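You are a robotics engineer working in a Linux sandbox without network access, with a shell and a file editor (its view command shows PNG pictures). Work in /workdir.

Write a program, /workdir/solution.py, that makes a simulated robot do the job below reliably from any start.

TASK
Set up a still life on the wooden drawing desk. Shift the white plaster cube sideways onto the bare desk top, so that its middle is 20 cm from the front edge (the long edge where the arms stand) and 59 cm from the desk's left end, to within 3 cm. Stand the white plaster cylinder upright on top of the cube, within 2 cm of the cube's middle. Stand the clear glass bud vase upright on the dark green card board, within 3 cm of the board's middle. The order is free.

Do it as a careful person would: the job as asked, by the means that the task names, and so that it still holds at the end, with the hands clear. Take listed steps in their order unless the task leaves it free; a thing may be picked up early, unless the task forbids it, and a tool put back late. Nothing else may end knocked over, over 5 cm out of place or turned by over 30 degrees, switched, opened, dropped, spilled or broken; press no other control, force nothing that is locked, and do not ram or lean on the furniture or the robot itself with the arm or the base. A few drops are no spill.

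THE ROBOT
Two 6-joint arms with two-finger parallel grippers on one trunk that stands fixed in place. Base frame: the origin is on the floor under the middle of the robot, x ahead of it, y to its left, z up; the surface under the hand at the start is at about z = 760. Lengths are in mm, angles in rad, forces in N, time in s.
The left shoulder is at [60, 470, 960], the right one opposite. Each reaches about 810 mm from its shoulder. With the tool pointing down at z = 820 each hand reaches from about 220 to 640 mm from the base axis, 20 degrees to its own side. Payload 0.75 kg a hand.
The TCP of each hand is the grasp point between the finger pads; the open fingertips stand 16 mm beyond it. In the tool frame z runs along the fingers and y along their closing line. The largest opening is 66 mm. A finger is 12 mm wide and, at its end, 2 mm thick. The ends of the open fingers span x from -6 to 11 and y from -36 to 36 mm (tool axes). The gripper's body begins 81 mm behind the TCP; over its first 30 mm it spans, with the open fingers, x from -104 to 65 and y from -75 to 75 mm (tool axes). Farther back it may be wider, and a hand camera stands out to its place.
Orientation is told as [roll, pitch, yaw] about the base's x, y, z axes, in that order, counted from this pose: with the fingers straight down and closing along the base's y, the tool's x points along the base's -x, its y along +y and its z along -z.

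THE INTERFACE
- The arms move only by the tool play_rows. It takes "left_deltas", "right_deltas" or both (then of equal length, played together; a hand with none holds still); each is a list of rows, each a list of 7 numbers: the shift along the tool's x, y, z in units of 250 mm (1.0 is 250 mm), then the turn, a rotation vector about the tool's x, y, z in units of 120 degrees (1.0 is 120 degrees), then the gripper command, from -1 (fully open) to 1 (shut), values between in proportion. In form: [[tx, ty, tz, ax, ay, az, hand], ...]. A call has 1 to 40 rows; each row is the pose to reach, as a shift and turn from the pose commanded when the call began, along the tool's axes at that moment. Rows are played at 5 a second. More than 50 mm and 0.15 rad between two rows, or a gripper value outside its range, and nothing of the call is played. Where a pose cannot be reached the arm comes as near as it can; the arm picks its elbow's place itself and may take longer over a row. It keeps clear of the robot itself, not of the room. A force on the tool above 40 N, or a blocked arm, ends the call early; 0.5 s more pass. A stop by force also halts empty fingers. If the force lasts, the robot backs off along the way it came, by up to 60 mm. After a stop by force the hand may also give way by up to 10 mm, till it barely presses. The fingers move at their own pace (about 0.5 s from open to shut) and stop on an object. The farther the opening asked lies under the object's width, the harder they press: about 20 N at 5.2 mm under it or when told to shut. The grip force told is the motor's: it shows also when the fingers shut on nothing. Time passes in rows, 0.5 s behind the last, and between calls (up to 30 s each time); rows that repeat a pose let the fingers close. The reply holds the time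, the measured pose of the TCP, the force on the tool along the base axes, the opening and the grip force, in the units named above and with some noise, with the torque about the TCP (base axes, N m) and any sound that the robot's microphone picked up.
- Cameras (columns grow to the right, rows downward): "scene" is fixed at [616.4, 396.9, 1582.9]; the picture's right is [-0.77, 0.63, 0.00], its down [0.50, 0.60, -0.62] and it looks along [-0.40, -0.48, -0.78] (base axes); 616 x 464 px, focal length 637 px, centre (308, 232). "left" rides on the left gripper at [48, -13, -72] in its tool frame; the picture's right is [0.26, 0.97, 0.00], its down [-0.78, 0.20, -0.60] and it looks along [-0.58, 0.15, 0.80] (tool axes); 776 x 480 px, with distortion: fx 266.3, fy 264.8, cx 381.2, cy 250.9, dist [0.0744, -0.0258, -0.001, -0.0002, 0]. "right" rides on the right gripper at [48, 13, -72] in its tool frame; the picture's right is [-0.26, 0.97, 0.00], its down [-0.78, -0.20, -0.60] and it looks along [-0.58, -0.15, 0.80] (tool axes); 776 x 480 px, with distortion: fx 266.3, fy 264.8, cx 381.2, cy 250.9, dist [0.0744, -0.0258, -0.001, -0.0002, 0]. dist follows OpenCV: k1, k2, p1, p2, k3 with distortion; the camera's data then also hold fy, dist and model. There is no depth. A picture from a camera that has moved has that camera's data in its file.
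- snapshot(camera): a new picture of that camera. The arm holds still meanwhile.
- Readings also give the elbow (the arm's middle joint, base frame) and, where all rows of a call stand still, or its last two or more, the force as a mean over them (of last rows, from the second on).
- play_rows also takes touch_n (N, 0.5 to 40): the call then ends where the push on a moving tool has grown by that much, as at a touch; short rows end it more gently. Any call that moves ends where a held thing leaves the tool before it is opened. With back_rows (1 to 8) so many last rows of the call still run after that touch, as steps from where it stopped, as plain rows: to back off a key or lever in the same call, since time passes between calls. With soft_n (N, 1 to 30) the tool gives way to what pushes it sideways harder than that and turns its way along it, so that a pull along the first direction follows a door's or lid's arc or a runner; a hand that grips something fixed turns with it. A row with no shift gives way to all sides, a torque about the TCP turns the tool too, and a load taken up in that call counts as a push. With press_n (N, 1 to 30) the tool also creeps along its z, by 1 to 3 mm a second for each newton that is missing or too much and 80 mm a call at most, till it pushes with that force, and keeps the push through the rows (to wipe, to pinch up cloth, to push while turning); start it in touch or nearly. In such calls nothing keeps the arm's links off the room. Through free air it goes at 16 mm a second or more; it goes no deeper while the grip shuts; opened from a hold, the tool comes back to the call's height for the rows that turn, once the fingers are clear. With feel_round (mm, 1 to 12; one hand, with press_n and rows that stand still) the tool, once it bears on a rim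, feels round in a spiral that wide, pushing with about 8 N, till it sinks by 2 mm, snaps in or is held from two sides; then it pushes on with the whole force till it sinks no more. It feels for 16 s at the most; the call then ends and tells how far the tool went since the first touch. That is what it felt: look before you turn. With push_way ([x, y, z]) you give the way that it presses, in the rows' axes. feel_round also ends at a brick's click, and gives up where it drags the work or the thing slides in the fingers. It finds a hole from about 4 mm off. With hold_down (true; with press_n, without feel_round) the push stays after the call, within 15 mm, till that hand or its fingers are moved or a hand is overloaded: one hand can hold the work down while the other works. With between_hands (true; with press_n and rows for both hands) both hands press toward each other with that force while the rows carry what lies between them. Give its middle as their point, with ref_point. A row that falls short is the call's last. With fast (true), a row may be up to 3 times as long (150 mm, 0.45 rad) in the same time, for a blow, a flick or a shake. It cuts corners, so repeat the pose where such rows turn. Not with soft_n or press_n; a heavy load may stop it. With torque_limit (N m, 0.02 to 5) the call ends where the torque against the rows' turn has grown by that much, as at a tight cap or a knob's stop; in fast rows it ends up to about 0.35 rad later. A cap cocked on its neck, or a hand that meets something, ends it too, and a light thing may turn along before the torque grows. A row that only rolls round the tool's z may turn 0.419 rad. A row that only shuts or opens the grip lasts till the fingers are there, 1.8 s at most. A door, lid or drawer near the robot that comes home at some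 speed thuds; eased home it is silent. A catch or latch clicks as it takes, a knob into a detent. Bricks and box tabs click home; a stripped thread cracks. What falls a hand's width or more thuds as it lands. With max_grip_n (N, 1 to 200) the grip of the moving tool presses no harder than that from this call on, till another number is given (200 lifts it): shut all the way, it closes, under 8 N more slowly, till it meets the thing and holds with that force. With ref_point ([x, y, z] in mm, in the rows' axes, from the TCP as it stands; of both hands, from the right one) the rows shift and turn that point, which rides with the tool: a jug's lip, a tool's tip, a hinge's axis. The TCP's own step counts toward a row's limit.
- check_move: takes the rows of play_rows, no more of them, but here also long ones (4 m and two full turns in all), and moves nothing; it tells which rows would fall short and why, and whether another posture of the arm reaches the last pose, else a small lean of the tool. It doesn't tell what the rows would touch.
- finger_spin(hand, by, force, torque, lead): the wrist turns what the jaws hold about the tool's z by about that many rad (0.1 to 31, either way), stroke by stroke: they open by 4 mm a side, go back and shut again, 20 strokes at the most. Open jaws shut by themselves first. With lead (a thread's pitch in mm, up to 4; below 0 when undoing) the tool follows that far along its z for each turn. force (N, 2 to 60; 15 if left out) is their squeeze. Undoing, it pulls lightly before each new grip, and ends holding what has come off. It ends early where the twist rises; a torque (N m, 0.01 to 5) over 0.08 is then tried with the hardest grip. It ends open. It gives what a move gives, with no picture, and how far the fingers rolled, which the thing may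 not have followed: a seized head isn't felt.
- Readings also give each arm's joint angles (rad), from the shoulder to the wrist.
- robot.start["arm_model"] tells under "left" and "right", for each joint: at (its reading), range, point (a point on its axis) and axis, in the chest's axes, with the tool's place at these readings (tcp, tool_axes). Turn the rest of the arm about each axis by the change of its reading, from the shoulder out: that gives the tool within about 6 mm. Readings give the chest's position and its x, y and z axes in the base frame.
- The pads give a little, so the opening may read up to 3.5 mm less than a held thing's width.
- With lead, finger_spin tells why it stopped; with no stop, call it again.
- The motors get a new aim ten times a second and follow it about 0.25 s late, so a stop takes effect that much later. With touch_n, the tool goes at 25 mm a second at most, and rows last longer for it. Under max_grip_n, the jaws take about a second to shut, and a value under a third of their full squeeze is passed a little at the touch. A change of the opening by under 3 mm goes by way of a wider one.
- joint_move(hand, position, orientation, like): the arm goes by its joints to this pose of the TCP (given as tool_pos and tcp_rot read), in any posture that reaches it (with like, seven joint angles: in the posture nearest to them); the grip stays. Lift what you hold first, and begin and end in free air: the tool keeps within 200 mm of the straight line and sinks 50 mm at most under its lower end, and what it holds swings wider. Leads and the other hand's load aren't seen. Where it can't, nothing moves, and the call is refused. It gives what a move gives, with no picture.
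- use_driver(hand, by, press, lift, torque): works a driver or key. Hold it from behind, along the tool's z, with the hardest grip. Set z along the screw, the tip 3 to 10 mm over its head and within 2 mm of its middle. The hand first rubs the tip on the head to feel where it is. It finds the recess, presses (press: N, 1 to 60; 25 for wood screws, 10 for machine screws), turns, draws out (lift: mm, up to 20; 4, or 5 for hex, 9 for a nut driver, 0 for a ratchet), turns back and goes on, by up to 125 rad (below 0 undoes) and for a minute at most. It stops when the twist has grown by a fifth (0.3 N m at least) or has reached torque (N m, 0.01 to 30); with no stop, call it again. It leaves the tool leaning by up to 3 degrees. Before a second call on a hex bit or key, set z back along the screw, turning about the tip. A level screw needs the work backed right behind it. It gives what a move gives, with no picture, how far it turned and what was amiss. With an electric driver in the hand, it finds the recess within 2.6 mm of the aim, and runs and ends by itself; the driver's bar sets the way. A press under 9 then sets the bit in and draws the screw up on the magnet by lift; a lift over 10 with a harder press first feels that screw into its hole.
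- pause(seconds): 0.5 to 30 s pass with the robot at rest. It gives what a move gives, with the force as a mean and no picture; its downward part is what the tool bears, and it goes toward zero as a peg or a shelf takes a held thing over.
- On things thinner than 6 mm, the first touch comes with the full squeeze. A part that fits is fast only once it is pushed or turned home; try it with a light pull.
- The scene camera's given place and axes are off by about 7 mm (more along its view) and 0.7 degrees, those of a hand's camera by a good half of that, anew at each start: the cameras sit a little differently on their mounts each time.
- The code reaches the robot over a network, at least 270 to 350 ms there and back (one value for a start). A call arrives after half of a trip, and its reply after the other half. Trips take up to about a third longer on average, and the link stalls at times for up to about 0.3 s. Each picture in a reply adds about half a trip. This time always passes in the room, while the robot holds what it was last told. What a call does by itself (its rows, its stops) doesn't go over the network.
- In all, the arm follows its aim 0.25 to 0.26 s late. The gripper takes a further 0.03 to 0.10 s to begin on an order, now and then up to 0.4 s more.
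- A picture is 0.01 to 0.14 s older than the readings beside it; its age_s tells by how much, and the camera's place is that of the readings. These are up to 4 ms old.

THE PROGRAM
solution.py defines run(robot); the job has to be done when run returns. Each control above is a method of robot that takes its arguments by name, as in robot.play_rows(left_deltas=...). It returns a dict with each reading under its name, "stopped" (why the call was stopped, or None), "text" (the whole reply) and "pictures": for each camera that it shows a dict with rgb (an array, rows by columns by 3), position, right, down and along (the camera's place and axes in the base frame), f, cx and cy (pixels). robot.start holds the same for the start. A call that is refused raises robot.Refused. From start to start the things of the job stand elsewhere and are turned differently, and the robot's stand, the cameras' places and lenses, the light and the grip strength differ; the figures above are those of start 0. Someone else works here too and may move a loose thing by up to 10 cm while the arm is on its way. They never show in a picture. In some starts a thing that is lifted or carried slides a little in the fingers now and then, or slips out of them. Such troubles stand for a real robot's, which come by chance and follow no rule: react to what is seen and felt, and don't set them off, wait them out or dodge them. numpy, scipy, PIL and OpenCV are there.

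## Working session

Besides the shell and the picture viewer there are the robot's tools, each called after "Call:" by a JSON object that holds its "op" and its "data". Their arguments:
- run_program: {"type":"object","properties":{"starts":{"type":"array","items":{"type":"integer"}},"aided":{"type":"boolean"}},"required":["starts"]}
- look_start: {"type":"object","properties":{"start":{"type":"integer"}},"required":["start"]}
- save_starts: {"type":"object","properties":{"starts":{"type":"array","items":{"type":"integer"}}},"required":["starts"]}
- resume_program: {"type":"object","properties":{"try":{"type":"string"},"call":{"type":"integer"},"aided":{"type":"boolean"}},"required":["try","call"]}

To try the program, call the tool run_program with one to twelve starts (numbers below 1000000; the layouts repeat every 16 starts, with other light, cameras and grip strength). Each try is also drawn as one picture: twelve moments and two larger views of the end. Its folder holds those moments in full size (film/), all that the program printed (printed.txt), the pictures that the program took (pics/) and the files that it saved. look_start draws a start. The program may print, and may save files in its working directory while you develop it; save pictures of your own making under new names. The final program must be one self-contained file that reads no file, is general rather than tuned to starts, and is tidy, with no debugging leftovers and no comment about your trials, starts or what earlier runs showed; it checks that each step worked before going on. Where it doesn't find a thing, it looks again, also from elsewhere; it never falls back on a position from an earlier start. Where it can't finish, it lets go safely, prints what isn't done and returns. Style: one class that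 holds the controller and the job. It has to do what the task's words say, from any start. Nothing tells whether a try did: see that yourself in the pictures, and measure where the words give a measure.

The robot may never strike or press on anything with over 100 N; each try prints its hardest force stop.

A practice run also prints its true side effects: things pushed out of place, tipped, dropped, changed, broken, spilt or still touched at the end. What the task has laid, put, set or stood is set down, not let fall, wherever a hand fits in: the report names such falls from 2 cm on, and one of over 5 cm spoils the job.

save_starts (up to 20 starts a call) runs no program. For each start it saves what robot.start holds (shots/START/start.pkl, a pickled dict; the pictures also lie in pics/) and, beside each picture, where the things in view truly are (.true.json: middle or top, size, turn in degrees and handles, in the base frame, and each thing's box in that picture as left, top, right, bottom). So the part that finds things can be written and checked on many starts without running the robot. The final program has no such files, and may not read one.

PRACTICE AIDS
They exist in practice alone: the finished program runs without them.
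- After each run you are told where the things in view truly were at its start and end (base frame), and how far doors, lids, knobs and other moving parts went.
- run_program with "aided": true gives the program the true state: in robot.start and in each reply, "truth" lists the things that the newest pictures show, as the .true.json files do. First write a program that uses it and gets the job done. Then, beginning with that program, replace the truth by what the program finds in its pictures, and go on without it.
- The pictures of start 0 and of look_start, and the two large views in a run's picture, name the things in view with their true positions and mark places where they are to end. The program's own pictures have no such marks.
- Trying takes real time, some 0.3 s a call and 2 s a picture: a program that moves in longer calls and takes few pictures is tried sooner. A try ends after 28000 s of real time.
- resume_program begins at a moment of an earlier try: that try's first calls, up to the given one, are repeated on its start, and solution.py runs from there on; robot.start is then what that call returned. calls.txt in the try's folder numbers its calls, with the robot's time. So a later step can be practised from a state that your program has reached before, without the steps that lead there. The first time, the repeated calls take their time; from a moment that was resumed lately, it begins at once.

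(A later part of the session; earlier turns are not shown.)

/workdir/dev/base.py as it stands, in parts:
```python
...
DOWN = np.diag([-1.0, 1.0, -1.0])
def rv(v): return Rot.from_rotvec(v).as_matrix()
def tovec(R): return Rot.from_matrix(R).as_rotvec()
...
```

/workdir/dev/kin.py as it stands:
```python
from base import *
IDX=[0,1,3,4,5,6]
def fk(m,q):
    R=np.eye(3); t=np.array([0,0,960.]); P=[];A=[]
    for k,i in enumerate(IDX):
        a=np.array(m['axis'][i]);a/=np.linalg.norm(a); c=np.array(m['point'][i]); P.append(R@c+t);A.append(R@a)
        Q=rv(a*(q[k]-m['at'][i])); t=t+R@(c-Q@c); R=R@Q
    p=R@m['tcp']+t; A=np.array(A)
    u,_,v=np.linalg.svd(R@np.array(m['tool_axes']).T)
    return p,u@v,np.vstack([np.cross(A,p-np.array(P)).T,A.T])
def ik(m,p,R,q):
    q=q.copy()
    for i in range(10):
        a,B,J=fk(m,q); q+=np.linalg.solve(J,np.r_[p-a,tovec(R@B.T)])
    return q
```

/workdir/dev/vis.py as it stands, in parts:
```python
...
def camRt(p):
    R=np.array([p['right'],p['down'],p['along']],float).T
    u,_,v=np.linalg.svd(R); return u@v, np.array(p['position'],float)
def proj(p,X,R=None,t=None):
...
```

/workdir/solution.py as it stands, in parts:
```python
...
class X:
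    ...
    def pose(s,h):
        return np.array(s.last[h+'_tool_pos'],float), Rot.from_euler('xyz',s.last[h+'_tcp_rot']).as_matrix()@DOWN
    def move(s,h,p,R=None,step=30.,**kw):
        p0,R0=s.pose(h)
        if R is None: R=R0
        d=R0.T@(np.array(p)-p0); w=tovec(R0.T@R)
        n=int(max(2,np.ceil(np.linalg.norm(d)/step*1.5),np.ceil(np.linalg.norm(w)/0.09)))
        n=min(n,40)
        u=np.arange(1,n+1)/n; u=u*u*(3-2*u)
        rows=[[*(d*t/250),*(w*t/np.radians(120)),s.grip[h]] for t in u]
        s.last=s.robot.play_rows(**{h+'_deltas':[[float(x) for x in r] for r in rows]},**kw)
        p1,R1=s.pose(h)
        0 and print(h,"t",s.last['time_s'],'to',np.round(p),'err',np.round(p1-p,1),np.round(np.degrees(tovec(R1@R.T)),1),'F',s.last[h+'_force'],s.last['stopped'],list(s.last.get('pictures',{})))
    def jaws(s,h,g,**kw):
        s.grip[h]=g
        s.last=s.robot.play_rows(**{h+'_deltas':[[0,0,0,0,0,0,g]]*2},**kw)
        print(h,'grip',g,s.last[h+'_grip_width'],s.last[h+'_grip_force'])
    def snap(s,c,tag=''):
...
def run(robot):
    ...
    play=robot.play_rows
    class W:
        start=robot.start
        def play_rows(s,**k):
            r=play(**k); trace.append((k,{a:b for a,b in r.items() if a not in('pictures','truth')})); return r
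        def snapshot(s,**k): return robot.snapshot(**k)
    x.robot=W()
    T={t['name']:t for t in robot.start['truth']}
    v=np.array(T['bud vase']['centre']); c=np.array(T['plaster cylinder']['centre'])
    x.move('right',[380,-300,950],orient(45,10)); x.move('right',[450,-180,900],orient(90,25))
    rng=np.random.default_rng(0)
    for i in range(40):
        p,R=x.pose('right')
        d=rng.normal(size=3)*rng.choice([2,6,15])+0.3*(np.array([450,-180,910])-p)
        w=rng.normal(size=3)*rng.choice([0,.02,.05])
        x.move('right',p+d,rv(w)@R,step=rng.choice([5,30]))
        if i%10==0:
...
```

```bash
cd /workdir; cat > dev/a.py <<'E'
from vis import *
from kin import *
from scipy.optimize import least_squares
np.set_printoptions(suppress=True,linewidth=200)
for s in(4,6):
    L=pickle.load(open(f'runs/003_start{s}/log.pkl','rb')); T=pickle.load(open(f'runs/003_start{s}/trace.pkl','rb'))
    h='left'
    S=L[0][1]; m=S['arm_model'][h]; q0=np.array(S[h+'_joint angles'])[IDX]
    p,R,J=fk(m,q0); R=DOWN
    for k,r in T[:53]:
        if not k or h+'_deltas' not in k: continue
        row=np.array(k[h+'_deltas'][-1]); p=p+R@row[:3]*250; R=R@rv(row[3:6]*np.radians(120))
        print(p.round(),(r[h+'_tool_pos']-p).round(),r[h+'_joint angles'],[(a,r[a]) for a in r if a not in S and 'allow' not in a])
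    h='right'; m=S['arm_model'][h]
    def sim(x):
        q0=np.array(S[h+'_joint angles'])[IDX]; p=fk(m,q0)[0]+x[:3]; R=rv(x[3:6]/1000)@DOWN; D=[]
        for k,r in T:
            if not k or h+'_deltas' not in k: continue
            row=np.array(k[h+'_deltas'][-1]); p=p+R@row[:3]*250; R=R@rv(row[3:6]*np.radians(120))
            q=np.array(r[h+'_joint angles'])[IDX]; a,B,J=fk(m,q); lag=np.linalg.solve(J,np.r_[p-a,tovec(R@B.T)])
            D.append((q-q0,lag*1000,J[:3].T@r[h+'_force']/1000,J[3:].T@r[h+'_ft_torque'])); q0=q
        return np.array(D)
    def f(x):
        D=sim(x); return ((D[:,1]-np.sign(D[:,0])*x[6:12]-np.r_[0,x[12:14],0,0,0])*(abs(D[:,0])>.005)).ravel()
    so=least_squares(f,np.zeros(14)); print(so.x.round(1),so.fun.reshape(-1,6).std(0).round(1))
    D=sim(so.x)
    for j in range(3):
        A=np.c_[D[:,2,j],D[:,3,j],np.ones(len(D))]; c=np.linalg.lstsq(A,D[:,1,j],rcond=None)[0]; print(j,c.round(1),np.std(A@c-D[:,1,j]).round(1))
E
python3 dev/a.py
```

```text
[ 525.  135. 1041.] [-43.  -1. -18.] [0.672, 0.897, 0.0, 0.253, 0.0, 2.019, 0.18] [('left hand out of reach, approached as far as the arm can', 'row 8 (row 8: the arm is stretched; short by 7.0 mm and 0.017 rad)')]
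[569. 128. 979.] [-47.   7.  -6.] [0.627, 0.991, 0.0, 0.246, 0.003, 1.885, -0.003] []
[528. 168. 965.] [-48.   1. -14.] [0.621, 0.6, 0.0, 1.047, 0.0, 1.497, -0.003] []
[525. 169. 954.] [-47.   2. -20.] [0.62, 0.328, 0.0, 1.607, 0.007, 0.792, -0.009] []
[545. 147. 956.] [-45.   5. -15.] [0.627, 0.325, 0.0, 1.662, -0.005, 0.536, 0.007] []
[488. 131. 974.] [-43.  -3.  -5.] [0.778, 0.464, 0.0, 1.23, -0.14, 1.304, 0.876] []
[  2.8   0.5   3.4   0.9   1.7   2.4   2.   17.6   9.5   3.3   4.    3.9  -3.  -16.2] [1.5 3.5 3.  3.3 3.4 4.2]
0 [-0.5 -1.5 -0.2] 2.5
1 [ -5.3 -25.2  -1.3] 13.5
2 [ -2.    2.6 -15.3] 3.3
[ 462.  178. 1041.] [-4. -1.  2.] [0.635, 0.504, 0.0, 0.901, 0.0, 1.73, 0.009] []
[466. 179. 958.] [-1. -1.  6.] [0.625, 0.517, 0.0, 1.148, 0.0, 1.475, -0.009] []
[414. 214. 954.] [ 1.  1. -9.] [0.623, 0.333, 0.0, 1.506, -0.002, 1.333, -0.002] []
[413. 212. 949.] [ 1.  0. -6.] [0.63, 0.077, 0.0, 1.943, -0.003, 0.686, 0.005] []
[437. 195. 942.] [-1. -1.  8.] [0.63, 0.082, 0.0, 1.988, 0.012, 0.436, -0.016] []
[383. 173. 952.] [-0.  3.  2.] [0.801, 0.23, 0.0, 1.637, -0.15, 1.164, 0.927] []
[-0.2 -0.5 -0.6 -6.1 15.4  0.6  3.1 20.3  8.8  3.6  3.9  4.4 -1.1  2.1] [1.3 2.7 3.8 2.9 3.8 3.6]
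0 [-0.5 -0.9 -0.1] 3.3
1 [ -6.6 -28.7   0.9] 14.2
2 [-2.2 -2.9  2.3] 3.9
```

```bash
cd /workdir; mkdir -p src; cat > src/a_head.py <<'E'
"""Sets up a still life: cube onto the bare desk, cylinder onto the cube, vase onto the board.

Things are found by matching their outlines to the pictures. Each match also feeds a Kalman
filter that holds the arms' joint offsets, so that all motion is given in one true frame.
Lengths are in mm and angles in rad.
"""
from itertools import product
from types import SimpleNamespace

import cv2
import numpy as np
from scipy.spatial.transform import Rotation

HANDS = ("left", "right")
UP = np.array([0.0, 0.0, 1.0])
DESK_HEIGHT = 760.0
CUBE_FROM_FRONT, CUBE_FROM_LEFT = 200.0, 590.0

CUBE_SIDE = 60.0
BOARD_SIZE = np.array([100.0, 150.0, 2.0])
CYLINDER_PROFILE = [(27.0, 0.0), (27.0, 100.0)]
VASE_PROFILE = [(30.0, 0.0), (33.5, 15.0), (34.5, 30.0), (32.0, 48.0), (24.0, 65.0),
                (13.0, 82.0), (9.5, 92.0), (9.5, 130.0), (12.0, 150.0)]
VASE_RINGS = [(11.3, 148.8, 1.2), (17.0, 8.0, 1.3)]
FINGER_EDGES = [((15.2, 14.6, -14.0), (9.0, 2.2, 16.0), 24),
                ((8.0, 0.0, 16.0), (0.2, 0.0, 16.0), 6),
                ((-0.8, 0.0, 16.0), (-14.7, 3.8, -24.0), 24)]

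JOINT_FRICTION = np.array([0.003, 0.018, 0.0105, 0.005, 0.005, 0.005])
JOINT_OFFSET_SIGMA = np.radians([0.8, 0.8, 1.0, 2.0, 2.0, 2.5])
HAND_FLEX_SIGMA = np.array([1.5, 1.5, 1.5, 0.006, 0.006, 0.006])
SCENE_MOUNT_SIGMA = np.array([7.0, 7.0, 7.0, 0.01, 0.01, 0.01])
HAND_MOUNT_SIGMA = np.array([4.0, 4.0, 4.0, 0.005, 0.005, 0.005])
UNKNOWN_PLACE_SIGMA = np.array([60.0, 60.0, 0.3])


def turn(vector):
    """Rotation matrix of a rotation vector."""
    return Rotation.from_rotvec(vector).as_matrix()


def turn_vector(matrix):
    return Rotation.from_matrix(matrix).as_rotvec()


def euler(axes, *angles):
    """Rotation matrices of successive turns about moving axes; the angles may be arrays."""
    angles = np.stack(np.broadcast_arrays(*angles), -1)
    matrices = Rotation.from_euler(axes, angles.reshape(-1, len(axes))).as_matrix()
    return matrices.reshape(*angles.shape[:-1], 3, 3)


def tool_axes(yaw, tilt):
    """Axes of a tool whose fingers point down, swung by tilt toward the heading yaw."""
    return euler("ZY", yaw, np.pi - np.asarray(tilt))


def norm(vectors):
    return np.linalg.norm(vectors, axis=-1)


def unit(vectors):
    return vectors / np.maximum(norm(vectors), 1e-9)[..., None]


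def wrap(angle, period=2 * np.pi):
    return (angle + period / 2) % period - period / 2


def grid(*axes):
    return np.stack(np.meshgrid(*axes, indexing="ij"), -1).reshape(-1, len(axes))


def sample(image, pixels):
    """Bilinear values of a float image at an array of (column, row) places."""
    flat = pixels.reshape(-1, 2).astype(np.float32)
    padded = np.pad(flat, ((0, 1024 - len(flat) % 1024), (0, 0))).reshape(-1, 1024, 2)
    values = cv2.remap(image, padded, None, cv2.INTER_LINEAR, borderMode=cv2.BORDER_REPLICATE)
    values = values.reshape(-1, *image.shape[2:])[:len(flat)]
    return values.reshape(*pixels.shape[:-1], *image.shape[2:])


def ramp(values, low, high):
    return np.clip((values - low) / (high - low), 0, 1).astype(np.float32)


def box_edges(low, high, spacing):
    """Edge samples of a box: point, the two faces' normals, sharpness and ring width."""
    low, high, axes = np.array(low, float), np.array(high, float), np.eye(3)
    middle, half = (low + high) / 2, (high - low) / 2
    for axis, first, second in product(range(3), (-1, 1), (-1, 1)):
        faces = first * axes[axis - 2], second * axes[axis - 1]
        for along in np.linspace(-0.9, 0.9, int(2 * half[axis] / spacing)):
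            yield middle + half * (along * axes[axis] + faces[0] + faces[1]), *faces, True, 0.0


def lathe_edges(profile, rims=False, rings=()):
    """Edge samples of a round body: its smooth side, its rims and its dark rings."""
    def radial(angle):
        return np.array([np.cos(angle), np.sin(angle), 0.0])

    radii, heights = np.transpose(profile)
    step = np.pi / 16
    for angle in np.arange(32) * step:
        for height in np.arange(5.0, heights[-1] - 4, 6.0):
            below, radius, above = np.interp(height + np.array([-3, 0, 3]), heights, radii)
            faces = [unit(radial(angle + side * step / 2) + (below - above) / 6 * UP)
                     for side in (-1, 1)]
            yield radius * radial(angle) + height * UP, *faces, False, 0.0
        for end, face in ((0, -UP), (-1, UP)) if rims else ():
            yield radii[end] * radial(angle) + heights[end] * UP, radial(angle), face, True, 0.0
        for radius, height, width in rings:
            yield radius * radial(angle) + height * UP, radial(angle), UP, False, width


def shape(edges, material, **measures):
    points, first, second, sharp, ring = (np.array(column) for column in zip(*edges))
    return SimpleNamespace(points=points, faces=(first, second), sharp=sharp, ring=ring,
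                           material=material, **measures)


SHAPES = {
    "desk": shape([edge for edge in box_edges((0, -1200, -30), (600, 0, 0), 12.0)
                   if edge[0][2] == 0 and 0 in edge[0][:2]], "wood", period=2 * np.pi),
    "board": shape([edge for edge in box_edges(BOARD_SIZE * (-0.5, -0.5, 0),
                                               BOARD_SIZE * (0.5, 0.5, 1), 6.0) if edge[0][2] > 0],
                   "green", period=np.pi),
    "cube": shape(box_edges((-29.7, -29.7, 0.3), (29.7, 29.7, 59.7), 4.0), "plaster",
                  period=np.pi / 2, radius=42.0, height=60.0, grip_height=36.0, grip_width=60.0),
    "cylinder": shape(lathe_edges(CYLINDER_PROFILE, rims=True), "plaster",
                      period=0.0, radius=27.0, height=100.0, grip_height=66.0, grip_width=54.0),
    "vase": shape(lathe_edges(VASE_PROFILE, rings=VASE_RINGS), "glass",
                  period=0.0, radius=34.5, height=150.0, grip_height=118.0, grip_width=19.0),
}


class StillLife:
    """The controller and the job. A step that goes wrong raises RuntimeError."""

    def __init__(self, robot):
        self.robot = robot
        self.reading = dict(robot.start)
        self.arms = {hand: self.describe_arm(hand) for hand in HANDS}
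        self.known = set()
        self.lying = set()

        sigmas = {"scene": SCENE_MOUNT_SIGMA, "top": [4.0], "probe": UNKNOWN_PLACE_SIGMA}
        sigmas.update({hand: np.r_[HAND_FLEX_SIGMA, JOINT_OFFSET_SIGMA] for hand in HANDS})
        sigmas.update({name: UNKNOWN_PLACE_SIGMA for name in SHAPES})
        ends = np.cumsum([len(sigma) for sigma in sigmas.values()])
        self.slot = {key: np.arange(end - len(sigmas[key]), end) for key, end in zip(sigmas, ends)}
        self.covariance = np.diag(np.concatenate(list(sigmas.values())) ** 2)
        self.state = np.zeros(ends[-1])
        self.state[self.slot["top"]] = DESK_HEIGHT

E
cat > src/b_kin.py <<'E'
    # Kinematics

    def describe_arm(self, hand):
        model = self.reading["arm_model"][hand]
        shoulder, elbow, wrist = np.array(model["point"])[[1, 3, 5]]
        position, axes = self.read_pose(hand)
        eye, eye_axes = self.given_camera(self.reading["pictures"][hand])
        return SimpleNamespace(
            shoulder=shoulder + self.reading["chest position"], upper=norm(elbow - shoulder),
            fore=norm(wrist - elbow), tool=norm(model["tcp"] - wrist), side=np.sign(shoulder[1]),
            eye=(eye - position) @ axes, eye_axes=axes.T @ eye_axes, mount=np.zeros(6),
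            lag=np.zeros(6), grip=-1.0, last_look=np.zeros(6))

    def read_pose(self, hand):
        roll, pitch, yaw = self.reading[hand + "_tcp_rot"]
        axes = euler("ZYX", yaw, pitch, roll) @ tool_axes(0.0, 0.0)
        return np.array(self.reading[hand + "_tool_pos"], float), axes

    def inverse(self, hand, position, axes):
        """Joint angles (heading, pitch, elbow, roll, bend, roll) that give these tool poses."""
        arm = self.arms[hand]
        wrist = position - arm.tool * axes[..., 2] - arm.shoulder
        span = norm(wrist)
        cosine = (span ** 2 - arm.upper ** 2 - arm.fore ** 2) / (2 * arm.upper * arm.fore)
        elbow = np.arccos(np.clip(cosine, -1, 1))
        heading = np.arctan2(wrist[..., 1], wrist[..., 0])
        pitch = -np.arcsin(wrist[..., 2] / span) - np.arctan2(
            arm.fore * np.sin(elbow), arm.upper + arm.fore * np.cos(elbow))
        local = np.swapaxes(euler("ZY", heading, pitch + elbow + np.pi / 2), -1, -2) @ axes
        return np.stack([heading, pitch, elbow,
                         np.arctan2(local[..., 1, 2], local[..., 0, 2]),
                         np.arccos(np.clip(local[..., 2, 2], -1, 1)),
                         np.arctan2(local[..., 2, 1], -local[..., 2, 0])], -1)

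    def forward(self, hand, joints):
        """Tool position, tool axes and Jacobian at these joint angles."""
        arm = self.arms[hand]
        position, axes, pivots, hinges = arm.shoulder, np.eye(3), [], []
        links = zip((2, 1, 1, 2, 1, 2), joints + [0, np.pi / 2, 0, 0, 0, 0],
                    (0, arm.upper, arm.fore, 0, arm.tool, 0))
        for axis, angle, length in links:
            pivots.append(position)
            hinges.append(axes[:, axis])
            axes = turn(angle * hinges[-1]) @ axes
            position = position + length * axes[:, 2]
        return position, axes, np.c_[np.cross(hinges, position - np.array(pivots)), hinges].T

    def read_joints(self, hand):
        return self.inverse(hand, *self.read_pose(hand))

    def true_pose(self, hand, joints=None, state=None):
        """Where the tool really is: the readings with the estimated errors put in."""
        joints = self.read_joints(hand) if joints is None else joints
        errors = (self.state if state is None else state)[self.slot[hand]]
        position, axes, _ = self.forward(hand, joints + errors[6:])
        return position + errors[:3], turn(errors[3:6]) @ axes

    def joints_for(self, hand, position, axes):
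        """The joint readings at which the tool really has these poses."""
        errors = self.state[self.slot[hand]]
        return self.inverse(hand, position - errors[:3], turn(-errors[3:6]) @ axes) - errors[6:]

    def leeway(self, hand, position, axes):
        """Angle left to the nearest joint limit or singularity; below 0 is out of reach."""
        joints = self.joints_for(hand, position, axes)
        low = np.array([-1.6, -2.2, 0.25, -2.2, 0.22, -2.8])
        high = np.array([1.6, -0.2, 2.5, 2.2, 2.1, 2.8])
        return np.minimum(joints - low, high - joints).min(-1)

    # Motion

    def play(self, hand, rows, **options):
        reply = self.robot.play_rows(**{hand + "_deltas": np.array(rows, float).tolist()},
                                     **options)
        self.reading.update(reply)
        if reply["stopped"]:
            self.arms[hand].lag = np.zeros(6)
            raise RuntimeError(f"the {hand} arm was stopped: {reply['stopped']}")

    def drive(self, hand, route):
        """Goes through rows of joint angles, each joint's aim led on by what friction takes."""
        arm = self.arms[hand]
        route = list(route)
        while route:
            joints = self.read_joints(hand)
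            aim = joints + arm.lag
            origin, frame, _ = self.forward(hand, aim)
            rows = []
            while route and len(rows) < 36:
                moving = np.abs(route[0] - joints) > 0.001
                arm.lag = np.where(moving, np.sign(route[0] - joints) * JOINT_FRICTION, arm.lag)
                joints = np.where(moving, route.pop(0), joints)
                twist = self.forward(hand, aim)[2] @ (joints + arm.lag - aim)
                parts = 1 + int(max(norm(twist[:3]) / 45, norm(twist[3:]) / 0.13))
                for aim in np.linspace(aim, joints + arm.lag, parts + 1)[1:]:
                    position, axes, _ = self.forward(hand, aim)
                    rows.append([*(position - origin) @ frame / 250,
                                 *turn_vector(frame.T @ axes) / np.radians(120), arm.grip])
            self.play(hand, rows + rows[-1:])

    def follow(self, hand, positions, axes, speed=120.0):
        """Moves the tool through true poses, starting and ending gently."""
        start, start_axes = self.true_pose(hand)
        positions, axes = np.vstack([start, positions]), np.concatenate([[start_axes], axes])
        turns = turn_vector(axes[1:] @ np.swapaxes(axes[:-1], 1, 2))
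        lengths = np.maximum(norm(np.diff(positions, axis=0)), 300 * norm(turns)) + 1e-6
        stations = np.r_[0, np.cumsum(lengths)]
        count = int(5 * stations[-1] / speed) + 3
        pace = np.minimum(np.minimum(np.arange(count), np.arange(count)[::-1]) + 0.5, 3)
        places = np.interp(np.cumsum(pace) / pace.sum() * stations[-1], stations,
                           np.arange(len(stations)))
        leg = np.minimum(places.astype(int), len(turns) - 1)
        part = (places - leg)[:, None]
        self.drive(hand, self.joints_for(
            hand, positions[leg] + part * (positions[leg + 1] - positions[leg]),
            turn(part * turns[leg]) @ axes[leg]))

    def move(self, hand, position, axes, speed=120.0, within=None):
        """Moves straight to a true pose, and corrects until it is that close."""
        for _ in range(4):
            self.follow(hand, [position], [axes], speed)
            if within is None or norm(self.true_pose(hand)[0] - position) < within:
                return

    def set_grip(self, hand, command, rows=4):
        """Opens (-1) or shuts (1) the fingers gradually; returns the opening."""
        arm = self.arms[hand]
        commands = [*np.linspace(arm.grip, command, rows + 1)[1:], command, command]
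        arm.grip = command
        self.play(hand, [[0, 0, 0, 0, 0, 0, value] for value in commands])
        return self.reading[hand + "_grip_width"]

E
cat > src/c_vision.py <<'E'
    # Cameras

    @staticmethod
    def given_camera(picture):
        axes = np.column_stack([picture["right"], picture["down"], picture["along"]])
        return np.array(picture["position"], float), Rotation.from_matrix(axes).as_matrix()

    def camera(self, view, state):
        """Place and axes of a view's camera, and the point that its errors turn about."""
        if view.name in HANDS:
            arm = self.arms[view.name]
            position, axes = self.true_pose(view.name, view.joints, state)
            return (position + axes @ (arm.eye + arm.mount[:3]),
                    axes @ turn(arm.mount[3:]) @ arm.eye_axes, position)
        eye, axes = self.given_camera(view.picture)
        errors = state[self.slot["scene"]]
        return eye + errors[:3], turn(errors[3:]) @ axes, eye + errors[:3]

    @staticmethod
    def project(view, camera, points):
        """Pixels of points; those that the lens cannot see land far outside the picture."""
        lens = view.picture
        local = (points - camera[0]) @ camera[1]
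        depth = np.maximum(local[..., 2], 1.0)
        x, y = local[..., 0] / depth, local[..., 1] / depth
        k1, k2, p1, p2, k3 = lens.get("dist", np.zeros(5))
        r2 = np.minimum(x * x + y * y, 3.5)
        gain = 1 + r2 * (k1 + r2 * (k2 + r2 * k3)) + 2 * np.clip(p1 * y + p2 * x, -0.1, 0.1)
        return np.stack([lens["f"] * (x * gain + p2 * r2) + lens["cx"],
                         lens.get("fy", lens["f"]) * (y * gain + p1 * r2) + lens["cy"]], -1)

    def project_edges(self, view, camera, points, tangents):
        pixels = self.project(view, camera, points)
        along = unit(self.project(view, camera, points + 0.1 * tangents) - pixels)
        return pixels, along[..., ::-1] * (-1, 1)

    def look(self, name):
        """Takes a picture and marks in it how much each pixel is like each material."""
        picture = self.robot.snapshot(camera=name)["pictures"][name]
        rgb = np.ascontiguousarray(picture["rgb"], np.uint8)
        view = SimpleNamespace(name=name, picture=picture,
                               colour=cv2.GaussianBlur(rgb.astype(np.float32), (0, 0), 0.7),
                               clear=np.pad(np.ones(np.subtract(rgb.shape[:2], 6), np.float32), 3))
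        view.grey = view.colour.mean(2)
        if name in HANDS:
            view.joints = self.read_joints(name)
            self.loosen_flex(name, view.joints)
            self.hide_fingers(view)

        red, green, blue = np.moveaxis(np.log(view.colour + 8), 2, 0)
        tones = np.dstack([red - blue, green - red, green])
        desk = grid(np.arange(280, 520, 6), np.arange(-450, 560, 6), [DESK_HEIGHT])
        pixels = self.project(view, self.camera(view, self.state), desk)
        seen = sample(tones, pixels[sample(view.clear, pixels) > 0.9])
        if len(seen) < 30:
            seen = tones[view.clear > 0]
        wood = np.median(seen[seen[:, 0] >= np.percentile(seen[:, 0], 40)], axis=0)
        warmth, greenness, light = np.moveaxis(tones - wood, 2, 0)
        plain = cv2.medianBlur(rgb, 11).astype(np.float32)
        lines = np.abs(np.log((view.colour + 25) / (plain + 25))).max(2)
        view.like = {
            "wood": ramp(warmth, -0.5, -0.25) * ramp(light, -1.3, -0.8),
            "green": ramp(greenness, 0.28, 0.42),
            "plaster": ramp(warmth, -0.2, -0.45) * ramp(light, -0.6, -0.2)
            * ramp(greenness, 0.45, 0.33),
            "glass": ramp(cv2.dilate(lines, np.ones((3, 3))), 0.06, 0.25)}
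        return view

    def hide_fingers(self, view):
        """Takes a hand's own fingers out of the usable part of its picture."""
        arm = self.arms[view.name]
        camera = arm.eye + arm.mount[:3], turn(arm.mount[3:]) @ arm.eye_axes
        half = self.reading[view.name + "_grip_width"] / 2
        hidden = np.zeros(view.clear.shape, np.uint8)
        for side in (-1, 1):
            corners = np.array([*FINGER_EDGES[0][:2], *FINGER_EDGES[2][:2]]) + (0, half, 0)
            back, tip, pad, root = self.project(view, camera, corners * (1, side, 1))
            wedge = [tip + 2000 * unit(back - tip), tip, pad, pad + 2000 * unit(root - pad)]
            cv2.fillPoly(hidden, [np.int32(wedge)], 1)
        view.clear[cv2.dilate(hidden, np.ones((9, 9))) > 0] = 0

    def fit_mount(self, hand):
        """Finds how a hand's camera sits on its mount from the outline of the open fingers."""
        arm, view = self.arms[hand], self.look(hand)
        half = self.reading[hand + "_grip_width"] / 2
        points, tangents = [], []
        for side, (start, end, count) in product((-1, 1), FINGER_EDGES):
            edge = (np.linspace(start, end, count + 2)[1:-1] + (0, half, 0)) * (1, side, 1)
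            points += list(edge)
            tangents += [side * unit(edge[1] - edge[0])] * count
        points, tangents = np.array(points), np.array(tangents)

        def outline(mount, shifts=0.0):
            camera = arm.eye + mount[:3], turn(mount[3:]) @ arm.eye_axes
            return self.project_edges(view, camera, points - shifts, tangents)

        shifts = grid(*[np.arange(-14.0, 14.5)] * 3)
        pixels, normals = outline(np.zeros(6), shifts[:, None])
        light = np.log(view.colour.max(2) + 15)
        contrast = sample(light, pixels + 5 * normals) - sample(light, pixels - 5 * normals)
        mount = np.r_[shifts[np.clip(contrast, -0.5, 0.5).mean(1).argmax()], 0, 0, 0]
        for reach in (7, 7, 4, 2, 2):
            pixels, normals = outline(mount)
            offsets = np.arange(-reach, reach, 0.125)
            across = [pixels[:, None] + (offsets + step)[:, None] * normals[:, None]
                      for step in (0.7, -0.7)]
            misses = offsets[(sample(view.grey, across[0]) - sample(view.grey, across[1])).argmax(1)]
            slopes = np.transpose([((outline(mount + step)[0] - pixels) * normals).sum(1) / 1e-4
                                   for step in 1e-4 * np.eye(6)])
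            mount = self.robust_solve(slopes, misses + slopes @ mount, 0.5, reach,
                                      np.diag(HAND_MOUNT_SIGMA ** 2))[0]
        fits = np.mean(np.abs(misses) < 1) > 0.7
        if fits:
            arm.mount = mount
        return fits

    # Estimation

    @staticmethod
    def robust_solve(slopes, misses, sigma, reach, prior):
        """Least squares under a prior, with pixel misses that disagree weighted away."""
        inverse_prior, weights = np.linalg.inv(prior), np.ones(len(misses))
        for scale in np.geomspace(reach, 0.7, 6):
            weighted = slopes.T * weights / sigma ** 2
            covariance = np.linalg.inv(inverse_prior + weighted @ slopes)
            change = covariance @ weighted @ misses
            weights = 1 / (1 + ((misses - slopes @ change) / scale) ** 2) ** 2
        return change, covariance

    def loosen_flex(self, hand, joints):
        """What joint offsets leave unexplained changes as the arm moves between pictures."""
        arm, flex = self.arms[hand], self.slot[hand][:6]
        kept = 0.95 * np.exp(-norm(joints - arm.last_look) / 1.0)
        arm.last_look = joints
        self.state[flex] *= kept
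        self.covariance[flex] *= kept
        self.covariance[:, flex] *= kept
        self.covariance[flex, flex] += (1 - kept ** 2) * HAND_FLEX_SIGMA ** 2

    def place(self, name):
        """Estimated x, y and heading of a thing; of the desk, its front left corner."""
        return self.state[self.slot[name]]

    def relative(self, name, spots):
        """Spots in the horizontal axes of a thing."""
        place = self.place(name)
        return (spots - place[:2]) @ turn(place[2] * UP)[:2, :2]

    def foot(self, name, spots, state=None):
        """Where a thing rests if it is at these spots: on the desk, the board or the cube."""
        spots = np.asarray(spots, float)
        level = np.zeros(spots.shape[:-1])
        if name not in ("desk", "board") and "board" in self.known:
            on_board = (np.abs(self.relative("board", spots)) < BOARD_SIZE[:2] / 2).all(-1)
            level = np.where(on_board, BOARD_SIZE[2], level)
        if name == "cylinder" and "cube" in self.known:
            on_cube = (np.abs(self.relative("cube", spots)) < CUBE_SIDE / 2 + 5).all(-1)
            level = np.where(on_cube, level + CUBE_SIDE, level)
        top = (self.state if state is None else state)[self.slot["top"]]
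        return np.concatenate([spots, top + level[..., None]], -1)

    def body_pose(self, name, foot, heading, lying):
        """Origin and axes of a thing that stands on a foot point, or lies across it."""
        axes = euler("ZY", heading, np.pi / 2 * lying)
        if lying:
            foot = foot + SHAPES[name].radius * UP - SHAPES[name].height / 2 * axes[:, 2]
        return foot, axes

    def contour(self, view, camera, name, origins, axes):
        """The edge samples that a camera would see of a thing at each of several origins."""
        body = SHAPES[name]
        eyes = np.float32((camera[0] - origins) @ axes)
        first, second = (eyes @ np.float32(face.T) > np.float32((face * body.points).sum(1))
                         for face in body.faces)
        rim = (first != second) & (body.ring == 0)
        if name == "desk":
            shown = rim
        else:
            shown = rim | (first & second & body.sharp) | (body.ring > 0)
        owner, index = np.nonzero(shown)
        rim = rim[owner, index]
        one, other = (face[index] for face in body.faces)
        smooth = unit(np.cross(eyes[owner] - body.points[index], one + other))
        crease = np.cross(other, one)
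        crease *= np.where(rim, np.sign((crease * smooth).sum(1)), 1)[:, None]
        ring = body.ring[index]
        tangents = np.where((body.sharp[index] | (ring > 0))[:, None], crease, smooth)
        points = origins[owner] + body.points[index] @ axes.T
        pixels, normals = self.project_edges(view, camera, points, tangents @ axes.T)
        return SimpleNamespace(owner=owner, points=points, pixels=pixels, normals=normals,
                               rim=rim, ring=ring, clear=sample(view.clear, pixels) > 0.9)

    def propose(self, view, name, spots, headings, lying):
        """The few places at which a thing's outline best parts its material from the rest."""
        camera = self.camera(view, self.state)
        feet = self.foot(name, spots)
        if name != "desk":
            rows, columns = view.clear.shape
            middles = self.project(view, camera, feet + SHAPES[name].points[:, 2].mean() * UP)
            feet = feet[((middles > -60) & (middles < (columns + 60, rows + 60))).all(1)]
        if not len(feet):
            return []
        like = cv2.GaussianBlur(view.like[SHAPES[name].material], (0, 0), 1.5)
        inward, outward = (0, 7) if name == "vase" else (4, 4)
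        scores = []
        for heading in headings:
            edge = self.contour(view, camera, name, *self.body_pose(name, feet, heading, lying))
            contrast = (sample(like, edge.pixels - inward * edge.normals)
                        - sample(like, edge.pixels + outward * edge.normals))
            counts = edge.rim | (edge.ring > 0)
            total, seen, whole = (np.bincount(edge.owner, counts * values, len(feet))
                                  for values in (contrast * edge.clear, edge.clear, 1.0))
            scores.append(total / (0.6 * seen + 0.4 * whole + 1))
        best, score = np.argmax(scores, 0), np.max(scores, 0)
        places = []
        while len(places) < 4 and score.max() > 0.08:
            index = score.argmax()
            places.append(np.r_[feet[index, :2], headings[best[index]]])
            score[norm(feet - feet[index]) < 15] = 0
        return places

    def hidden(self, name, eye, points):
        """Which points lie behind the plaster bodies, seen from an eye."""
        behind = np.zeros(len(points), bool)
        rays = points + np.arange(3.0, 200, 4)[:, None, None] * unit(eye - points)
        for other in {"cube", "cylinder"} & self.known - self.lying - {name}:
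            local = self.relative(other, rays[..., :2])
            width = np.abs(local).max(-1) if other == "cube" else norm(local)
            height = rays[..., 2] - self.foot(other, self.place(other)[:2])[2]
            behind |= ((width < SHAPES[other].grip_width / 2 + 2) & (height > 0)
                       & (height < SHAPES[other].height + 2)).any(0)
        return behind

    def match_edges(self, view, camera, name, edge, reach):
        """How far along its normal the picture shows each edge sample, and how distinctly."""
        offsets = np.arange(-reach, reach + 0.1, 0.2)

        def across(image, step):
            distances = offsets + np.reshape(step, (-1, 1))
            return sample(image, edge.pixels[:, None] + distances[..., None] * edge.normals[:, None])

        light = sample(view.grey, edge.pixels)[:, None] + 30
        response = norm(across(view.colour, 1.0) - across(view.colour, -1.0)) / light
        if name == "vase":
            half = np.maximum(edge.ring * view.picture["f"] / norm(edge.points - camera[0]), 1.0)
            flanks = [np.maximum(across(view.grey, side * (half + 1))
                                 - across(view.grey, side * (half - 1)), 0) for side in (-1, 1)]
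            ridge = 1.7 * np.sqrt(flanks[0] * flanks[1]) / light
            response = np.where(edge.ring[:, None] > 0, ridge, response)
        else:
            like = view.like[SHAPES[name].material]
            parts = np.clip(0.3 * across(like, -3.0) + across(like, -3.0) - across(like, 3.0), 0, 1)
            response *= np.where(edge.rim[:, None], parts, 1)
        response *= across(view.clear, 0.0) > 0.9
        peaks = (response[:, 1:-1] > response[:, :-2]) & (response[:, 1:-1] >= response[:, 2:])
        response = response[:, 1:-1] * peaks
        return offsets[1:-1][response.argmax(1)], response.max(1)

    def fit(self, view, name, place, lying):
        """Refines a thing's place together with the camera's errors; changes nothing yet."""
        probe, top, errors = self.slot["probe"], self.slot["top"], self.slot[view.name]
        prior, spread = self.state.copy(), self.covariance.copy()
        prior[probe] = place
        spread[probe] = spread[:, probe] = 0
        spread[probe, probe] = UNKNOWN_PLACE_SIGMA ** 2
        state = prior
        for reach in (10, 7, 5, 3, 3):
            camera = self.camera(view, state)
            foot = self.foot(name, state[probe][:2], state)
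            origin, axes = self.body_pose(name, foot, state[probe][2], lying)
            edge = self.contour(view, camera, name, origin[None], axes)
            usable = edge.clear & ~self.hidden(name, camera[0], edge.points)
            misses, strength = self.match_edges(view, camera, name, edge, reach)
            used = usable & (strength > 0.07)
            if used.sum() < 12:
                return None
            gradient = np.transpose([
                ((self.project(view, camera, edge.points + 0.01 * step) - edge.pixels)
                 * edge.normals).sum(1) / 0.01 for step in np.eye(3)])
            twist = -np.c_[gradient, np.cross(edge.points - camera[2], gradient)]
            slopes = np.zeros((len(misses), len(state)))
            slopes[:, errors[:6]] = twist
            if view.name in HANDS:
                jacobian = self.forward(view.name, view.joints + state[errors[6:]])[2]
                slopes[:, errors[6:]] = twist @ jacobian
            slopes[:, np.r_[probe[:2], top]] = gradient
            if SHAPES[name].period or lying:
                slopes[:, probe[2]] = np.cross(edge.points - foot, gradient)[:, 2]
            sigma = np.where((name == "vase") & edge.rim, 6.0, 1.5)
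            change, covariance = self.robust_solve(
                slopes[used], (misses + slopes @ (state - prior))[used], sigma[used], reach, spread)
            state = prior + change
        counts = edge.rim | (edge.ring > 0) | (name == "board")
        agrees = used & (np.abs(misses) < np.where(sigma > 2, 2.5, 1.3))
        return SimpleNamespace(state=state, covariance=covariance, lying=lying, edge=edge, agrees=agrees, usable=usable, misses=misses,
                               seen=usable[counts].mean(),
                               support=(agrees & counts).sum() / max((usable & counts).sum(), 1))

    def accept(self, name, found):
        """Takes a fit over. If the thing has stayed put, both sightings correct the cameras."""
        probe, own = self.slot["probe"], self.slot[name]
        state, covariance = found.state, found.covariance
        if name in self.known and not found.lying:
            pick = np.eye(len(state))
            compare = pick[probe] - pick[own]
            period = SHAPES[name].period
            swing = wrap(state[probe[2]] - state[own[2]], period) if period else 0.0
            state[probe[2]] = state[own[2]] + swing
            gap = compare @ state
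            weight = np.linalg.inv(compare @ covariance @ compare.T + np.diag([0.3, 0.3, 1e-5]))
            found.gap = gap, gap @ weight @ gap
            if gap @ weight @ gap < 16:
                gain = covariance @ compare.T @ weight
                state, covariance = state - gain @ gap, covariance - gain @ compare @ covariance
            elif name == "desk":
                return
        order = np.arange(len(state))
        order[own], order[probe] = probe, own
        self.state, self.covariance = state[order], covariance[np.ix_(order, order)]
        self.covariance = (self.covariance + self.covariance.T) / 2
        self.known.add(name)
        self.lying = self.lying | {name} if found.lying else self.lying - {name}

    def search(self, view, name, spots, headings, lying=False, seen=0.7):
        """Looks for a thing at these spots and headings; tells whether it was found."""
        fits = [self.fit(view, name, place, lying)
                for place in self.propose(view, name, spots, headings, lying)]
        good = [found for found in fits if found and found.seen > seen and found.support > 0.65]
        if good:
            self.accept(name, max(good, key=lambda found: found.support + 0.3 * found.seen))
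        return bool(good)

    def confirm(self, view, name):
        """Looks for a thing close to where it is believed to be."""
        if name not in self.known:
            return False
        place, lying = self.place(name), name in self.lying
        spots = place[:2] + grid(*[np.arange(-30, 31, 2.5)] * 2)
        swings = np.radians([0, -4, 4, -9, 9] if SHAPES[name].period or lying else [0])
        return self.search(view, name, spots, place[2] + swings, lying,
                           0.1 if name == "desk" else 0.4)

    def discover(self, view, name, lying=False):
        """Looks for a thing anywhere on the part of the desk that the arms reach."""
        if name == "desk":
            spots = grid(np.arange(120, 400, 6), np.arange(380, 860, 6))
            return self.search(view, name, spots, np.radians(np.arange(-15, 16, 3)), seen=0.2)
        period = 2 * np.pi if lying else SHAPES[name].period
        pitch = 7 if period else 4
        spots = grid(np.arange(200, 700, pitch), np.arange(-400, 460, pitch))
        headings = np.arange(0, max(period, 0.1), np.pi / 12)
        return self.search(view, name, spots, headings, lying)

E
cat > src/z_explore.py <<'E'

def run(robot):
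    import pickle
    s = StillLife(robot)
    log=[('start',robot.start)]
    def go(h,p,yaw,tilt,snap=True,**k):
        p=np.array(p,float); R=tool_axes(np.radians(yaw),np.radians(tilt))
        lw=s.leeway(h,p,R)
        if lw<0: print('skip',h,p,yaw,tilt); return
        q0=s.read_joints(h)
        s.move(h,p,R,**k)
        a,B=s.true_pose(h); q=s.joints_for(h,p,R)
        print('ERR',h,p.round(),(a-p).round(1),'lagsign',np.sign(s.arms[h].lag).astype(int),'short',((q-s.read_joints(h))*np.sign(s.arms[h].lag)*1000).round(1))
        if snap: snapc(h)
    def snapc(h):
        r=robot.snapshot(camera=h); m=dict(s.reading); m.update(r); log.append((h,m))
    T={}
    for t in robot.start['truth']: T.setdefault(t['name'],t)
    v=np.array(T['bud vase']['centre']); c=np.array(T['plaster cylinder']['centre']); cu=np.array(T['plaster cube']['centre'])
    co=np.array(T['desk front strip']['top'])+[-135,685,0]
    go('left',[340,440,1060],0,-15)
    go('left',co+[70,-40,110],20,-25)
    go('left',[350,400,1000],-60,0)
    go('left',[330,220,1080],-20,5)
    go('left',[360,30,1020],-45,10)
    go('left',[300,380,1020],-50,5); snapc('scene')
    go('right',[340,-330,1040],60,0)
    go('right',[340,-130,1060],0,0)
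    go('right',cu+[0,-40,150],90,5)
    u=tool_axes(np.pi/2,np.radians(25))[:,2]
    for d in(110,80,60):
        go('right',cu+[0,0,8]-d*u,90,25,speed=40)
    go('right',[380,-40,1020],45,15)
    go('right',[300,-380,1020],50,5); snapc('scene')
    for th,z in((v,880),(c,830)):
        a=np.degrees(np.arctan2(th[1]-470,th[0]-60))
        go('left',[*th[:2],1010],a,20)
        for t,d in((10,110),(30,70)):
            u=tool_axes(np.radians(a),np.radians(t))[:,2]
            go('left',np.r_[th[:2],z]-d*u,a,t)
    go('left',[300,380,1020],-50,5,snap=False)
    pickle.dump(log,open('log.pkl','wb'))
E
cat src/a_head.py src/b_kin.py src/c_vision.py src/z_explore.py > solution.py
cat > dev/a.py <<'E'
import sys; sys.path.insert(0,'.')
from solution import *
import pickle
d=pickle.load(open('shots/0/start.pkl','rb'))
class R:
    start=d
    def snapshot(s,camera): return d
s=StillLife(R())
for h in HANDS:
    print(s.read_joints(h),d[h+'_joint angles'],s.true_pose(h)[0],s.read_pose(h)[0],abs(s.true_pose(h)[1]-s.read_pose(h)[1]).max())
    import time;t=time.time();print(s.fit_mount(h),s.arms[h].mount,time.time()-t)
E
python3 dev/a.py
```

```text
[-1.05140256e+00 -1.10576449e+00  9.46153478e-01  6.54941675e-04
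  1.74156896e+00 -1.04926986e+00] [1.051, 0.271, 0.0, 1.14, 0.0, 1.744, 1.049] [ 274.1   95.8 1081.3] [ 274.1   95.8 1081.3] 8.031769693772617e-16
True [ 6.12571611e-01  6.15920931e-01  4.11255790e-01 -3.15150916e-04
 -9.48662847e-04  3.72543623e-03] 0.7869429588317871
[ 8.66968521e-01 -1.31280152e+00  1.25319704e+00  1.59704128e-04
  1.64102971e+00  8.66950882e-01] [0.867, 0.063, 0.0, 1.447, 0.0, 1.642, 0.866] [ 302.9 -183.8 1073.8] [ 302.9 -183.8 1073.8] 2.220446049250313e-16
True [-4.50919556e+00  1.25987681e+00  5.84911834e+00 -1.77214838e-03
 -1.74657724e-03  4.54781879e-03] 0.4136974811553955
```

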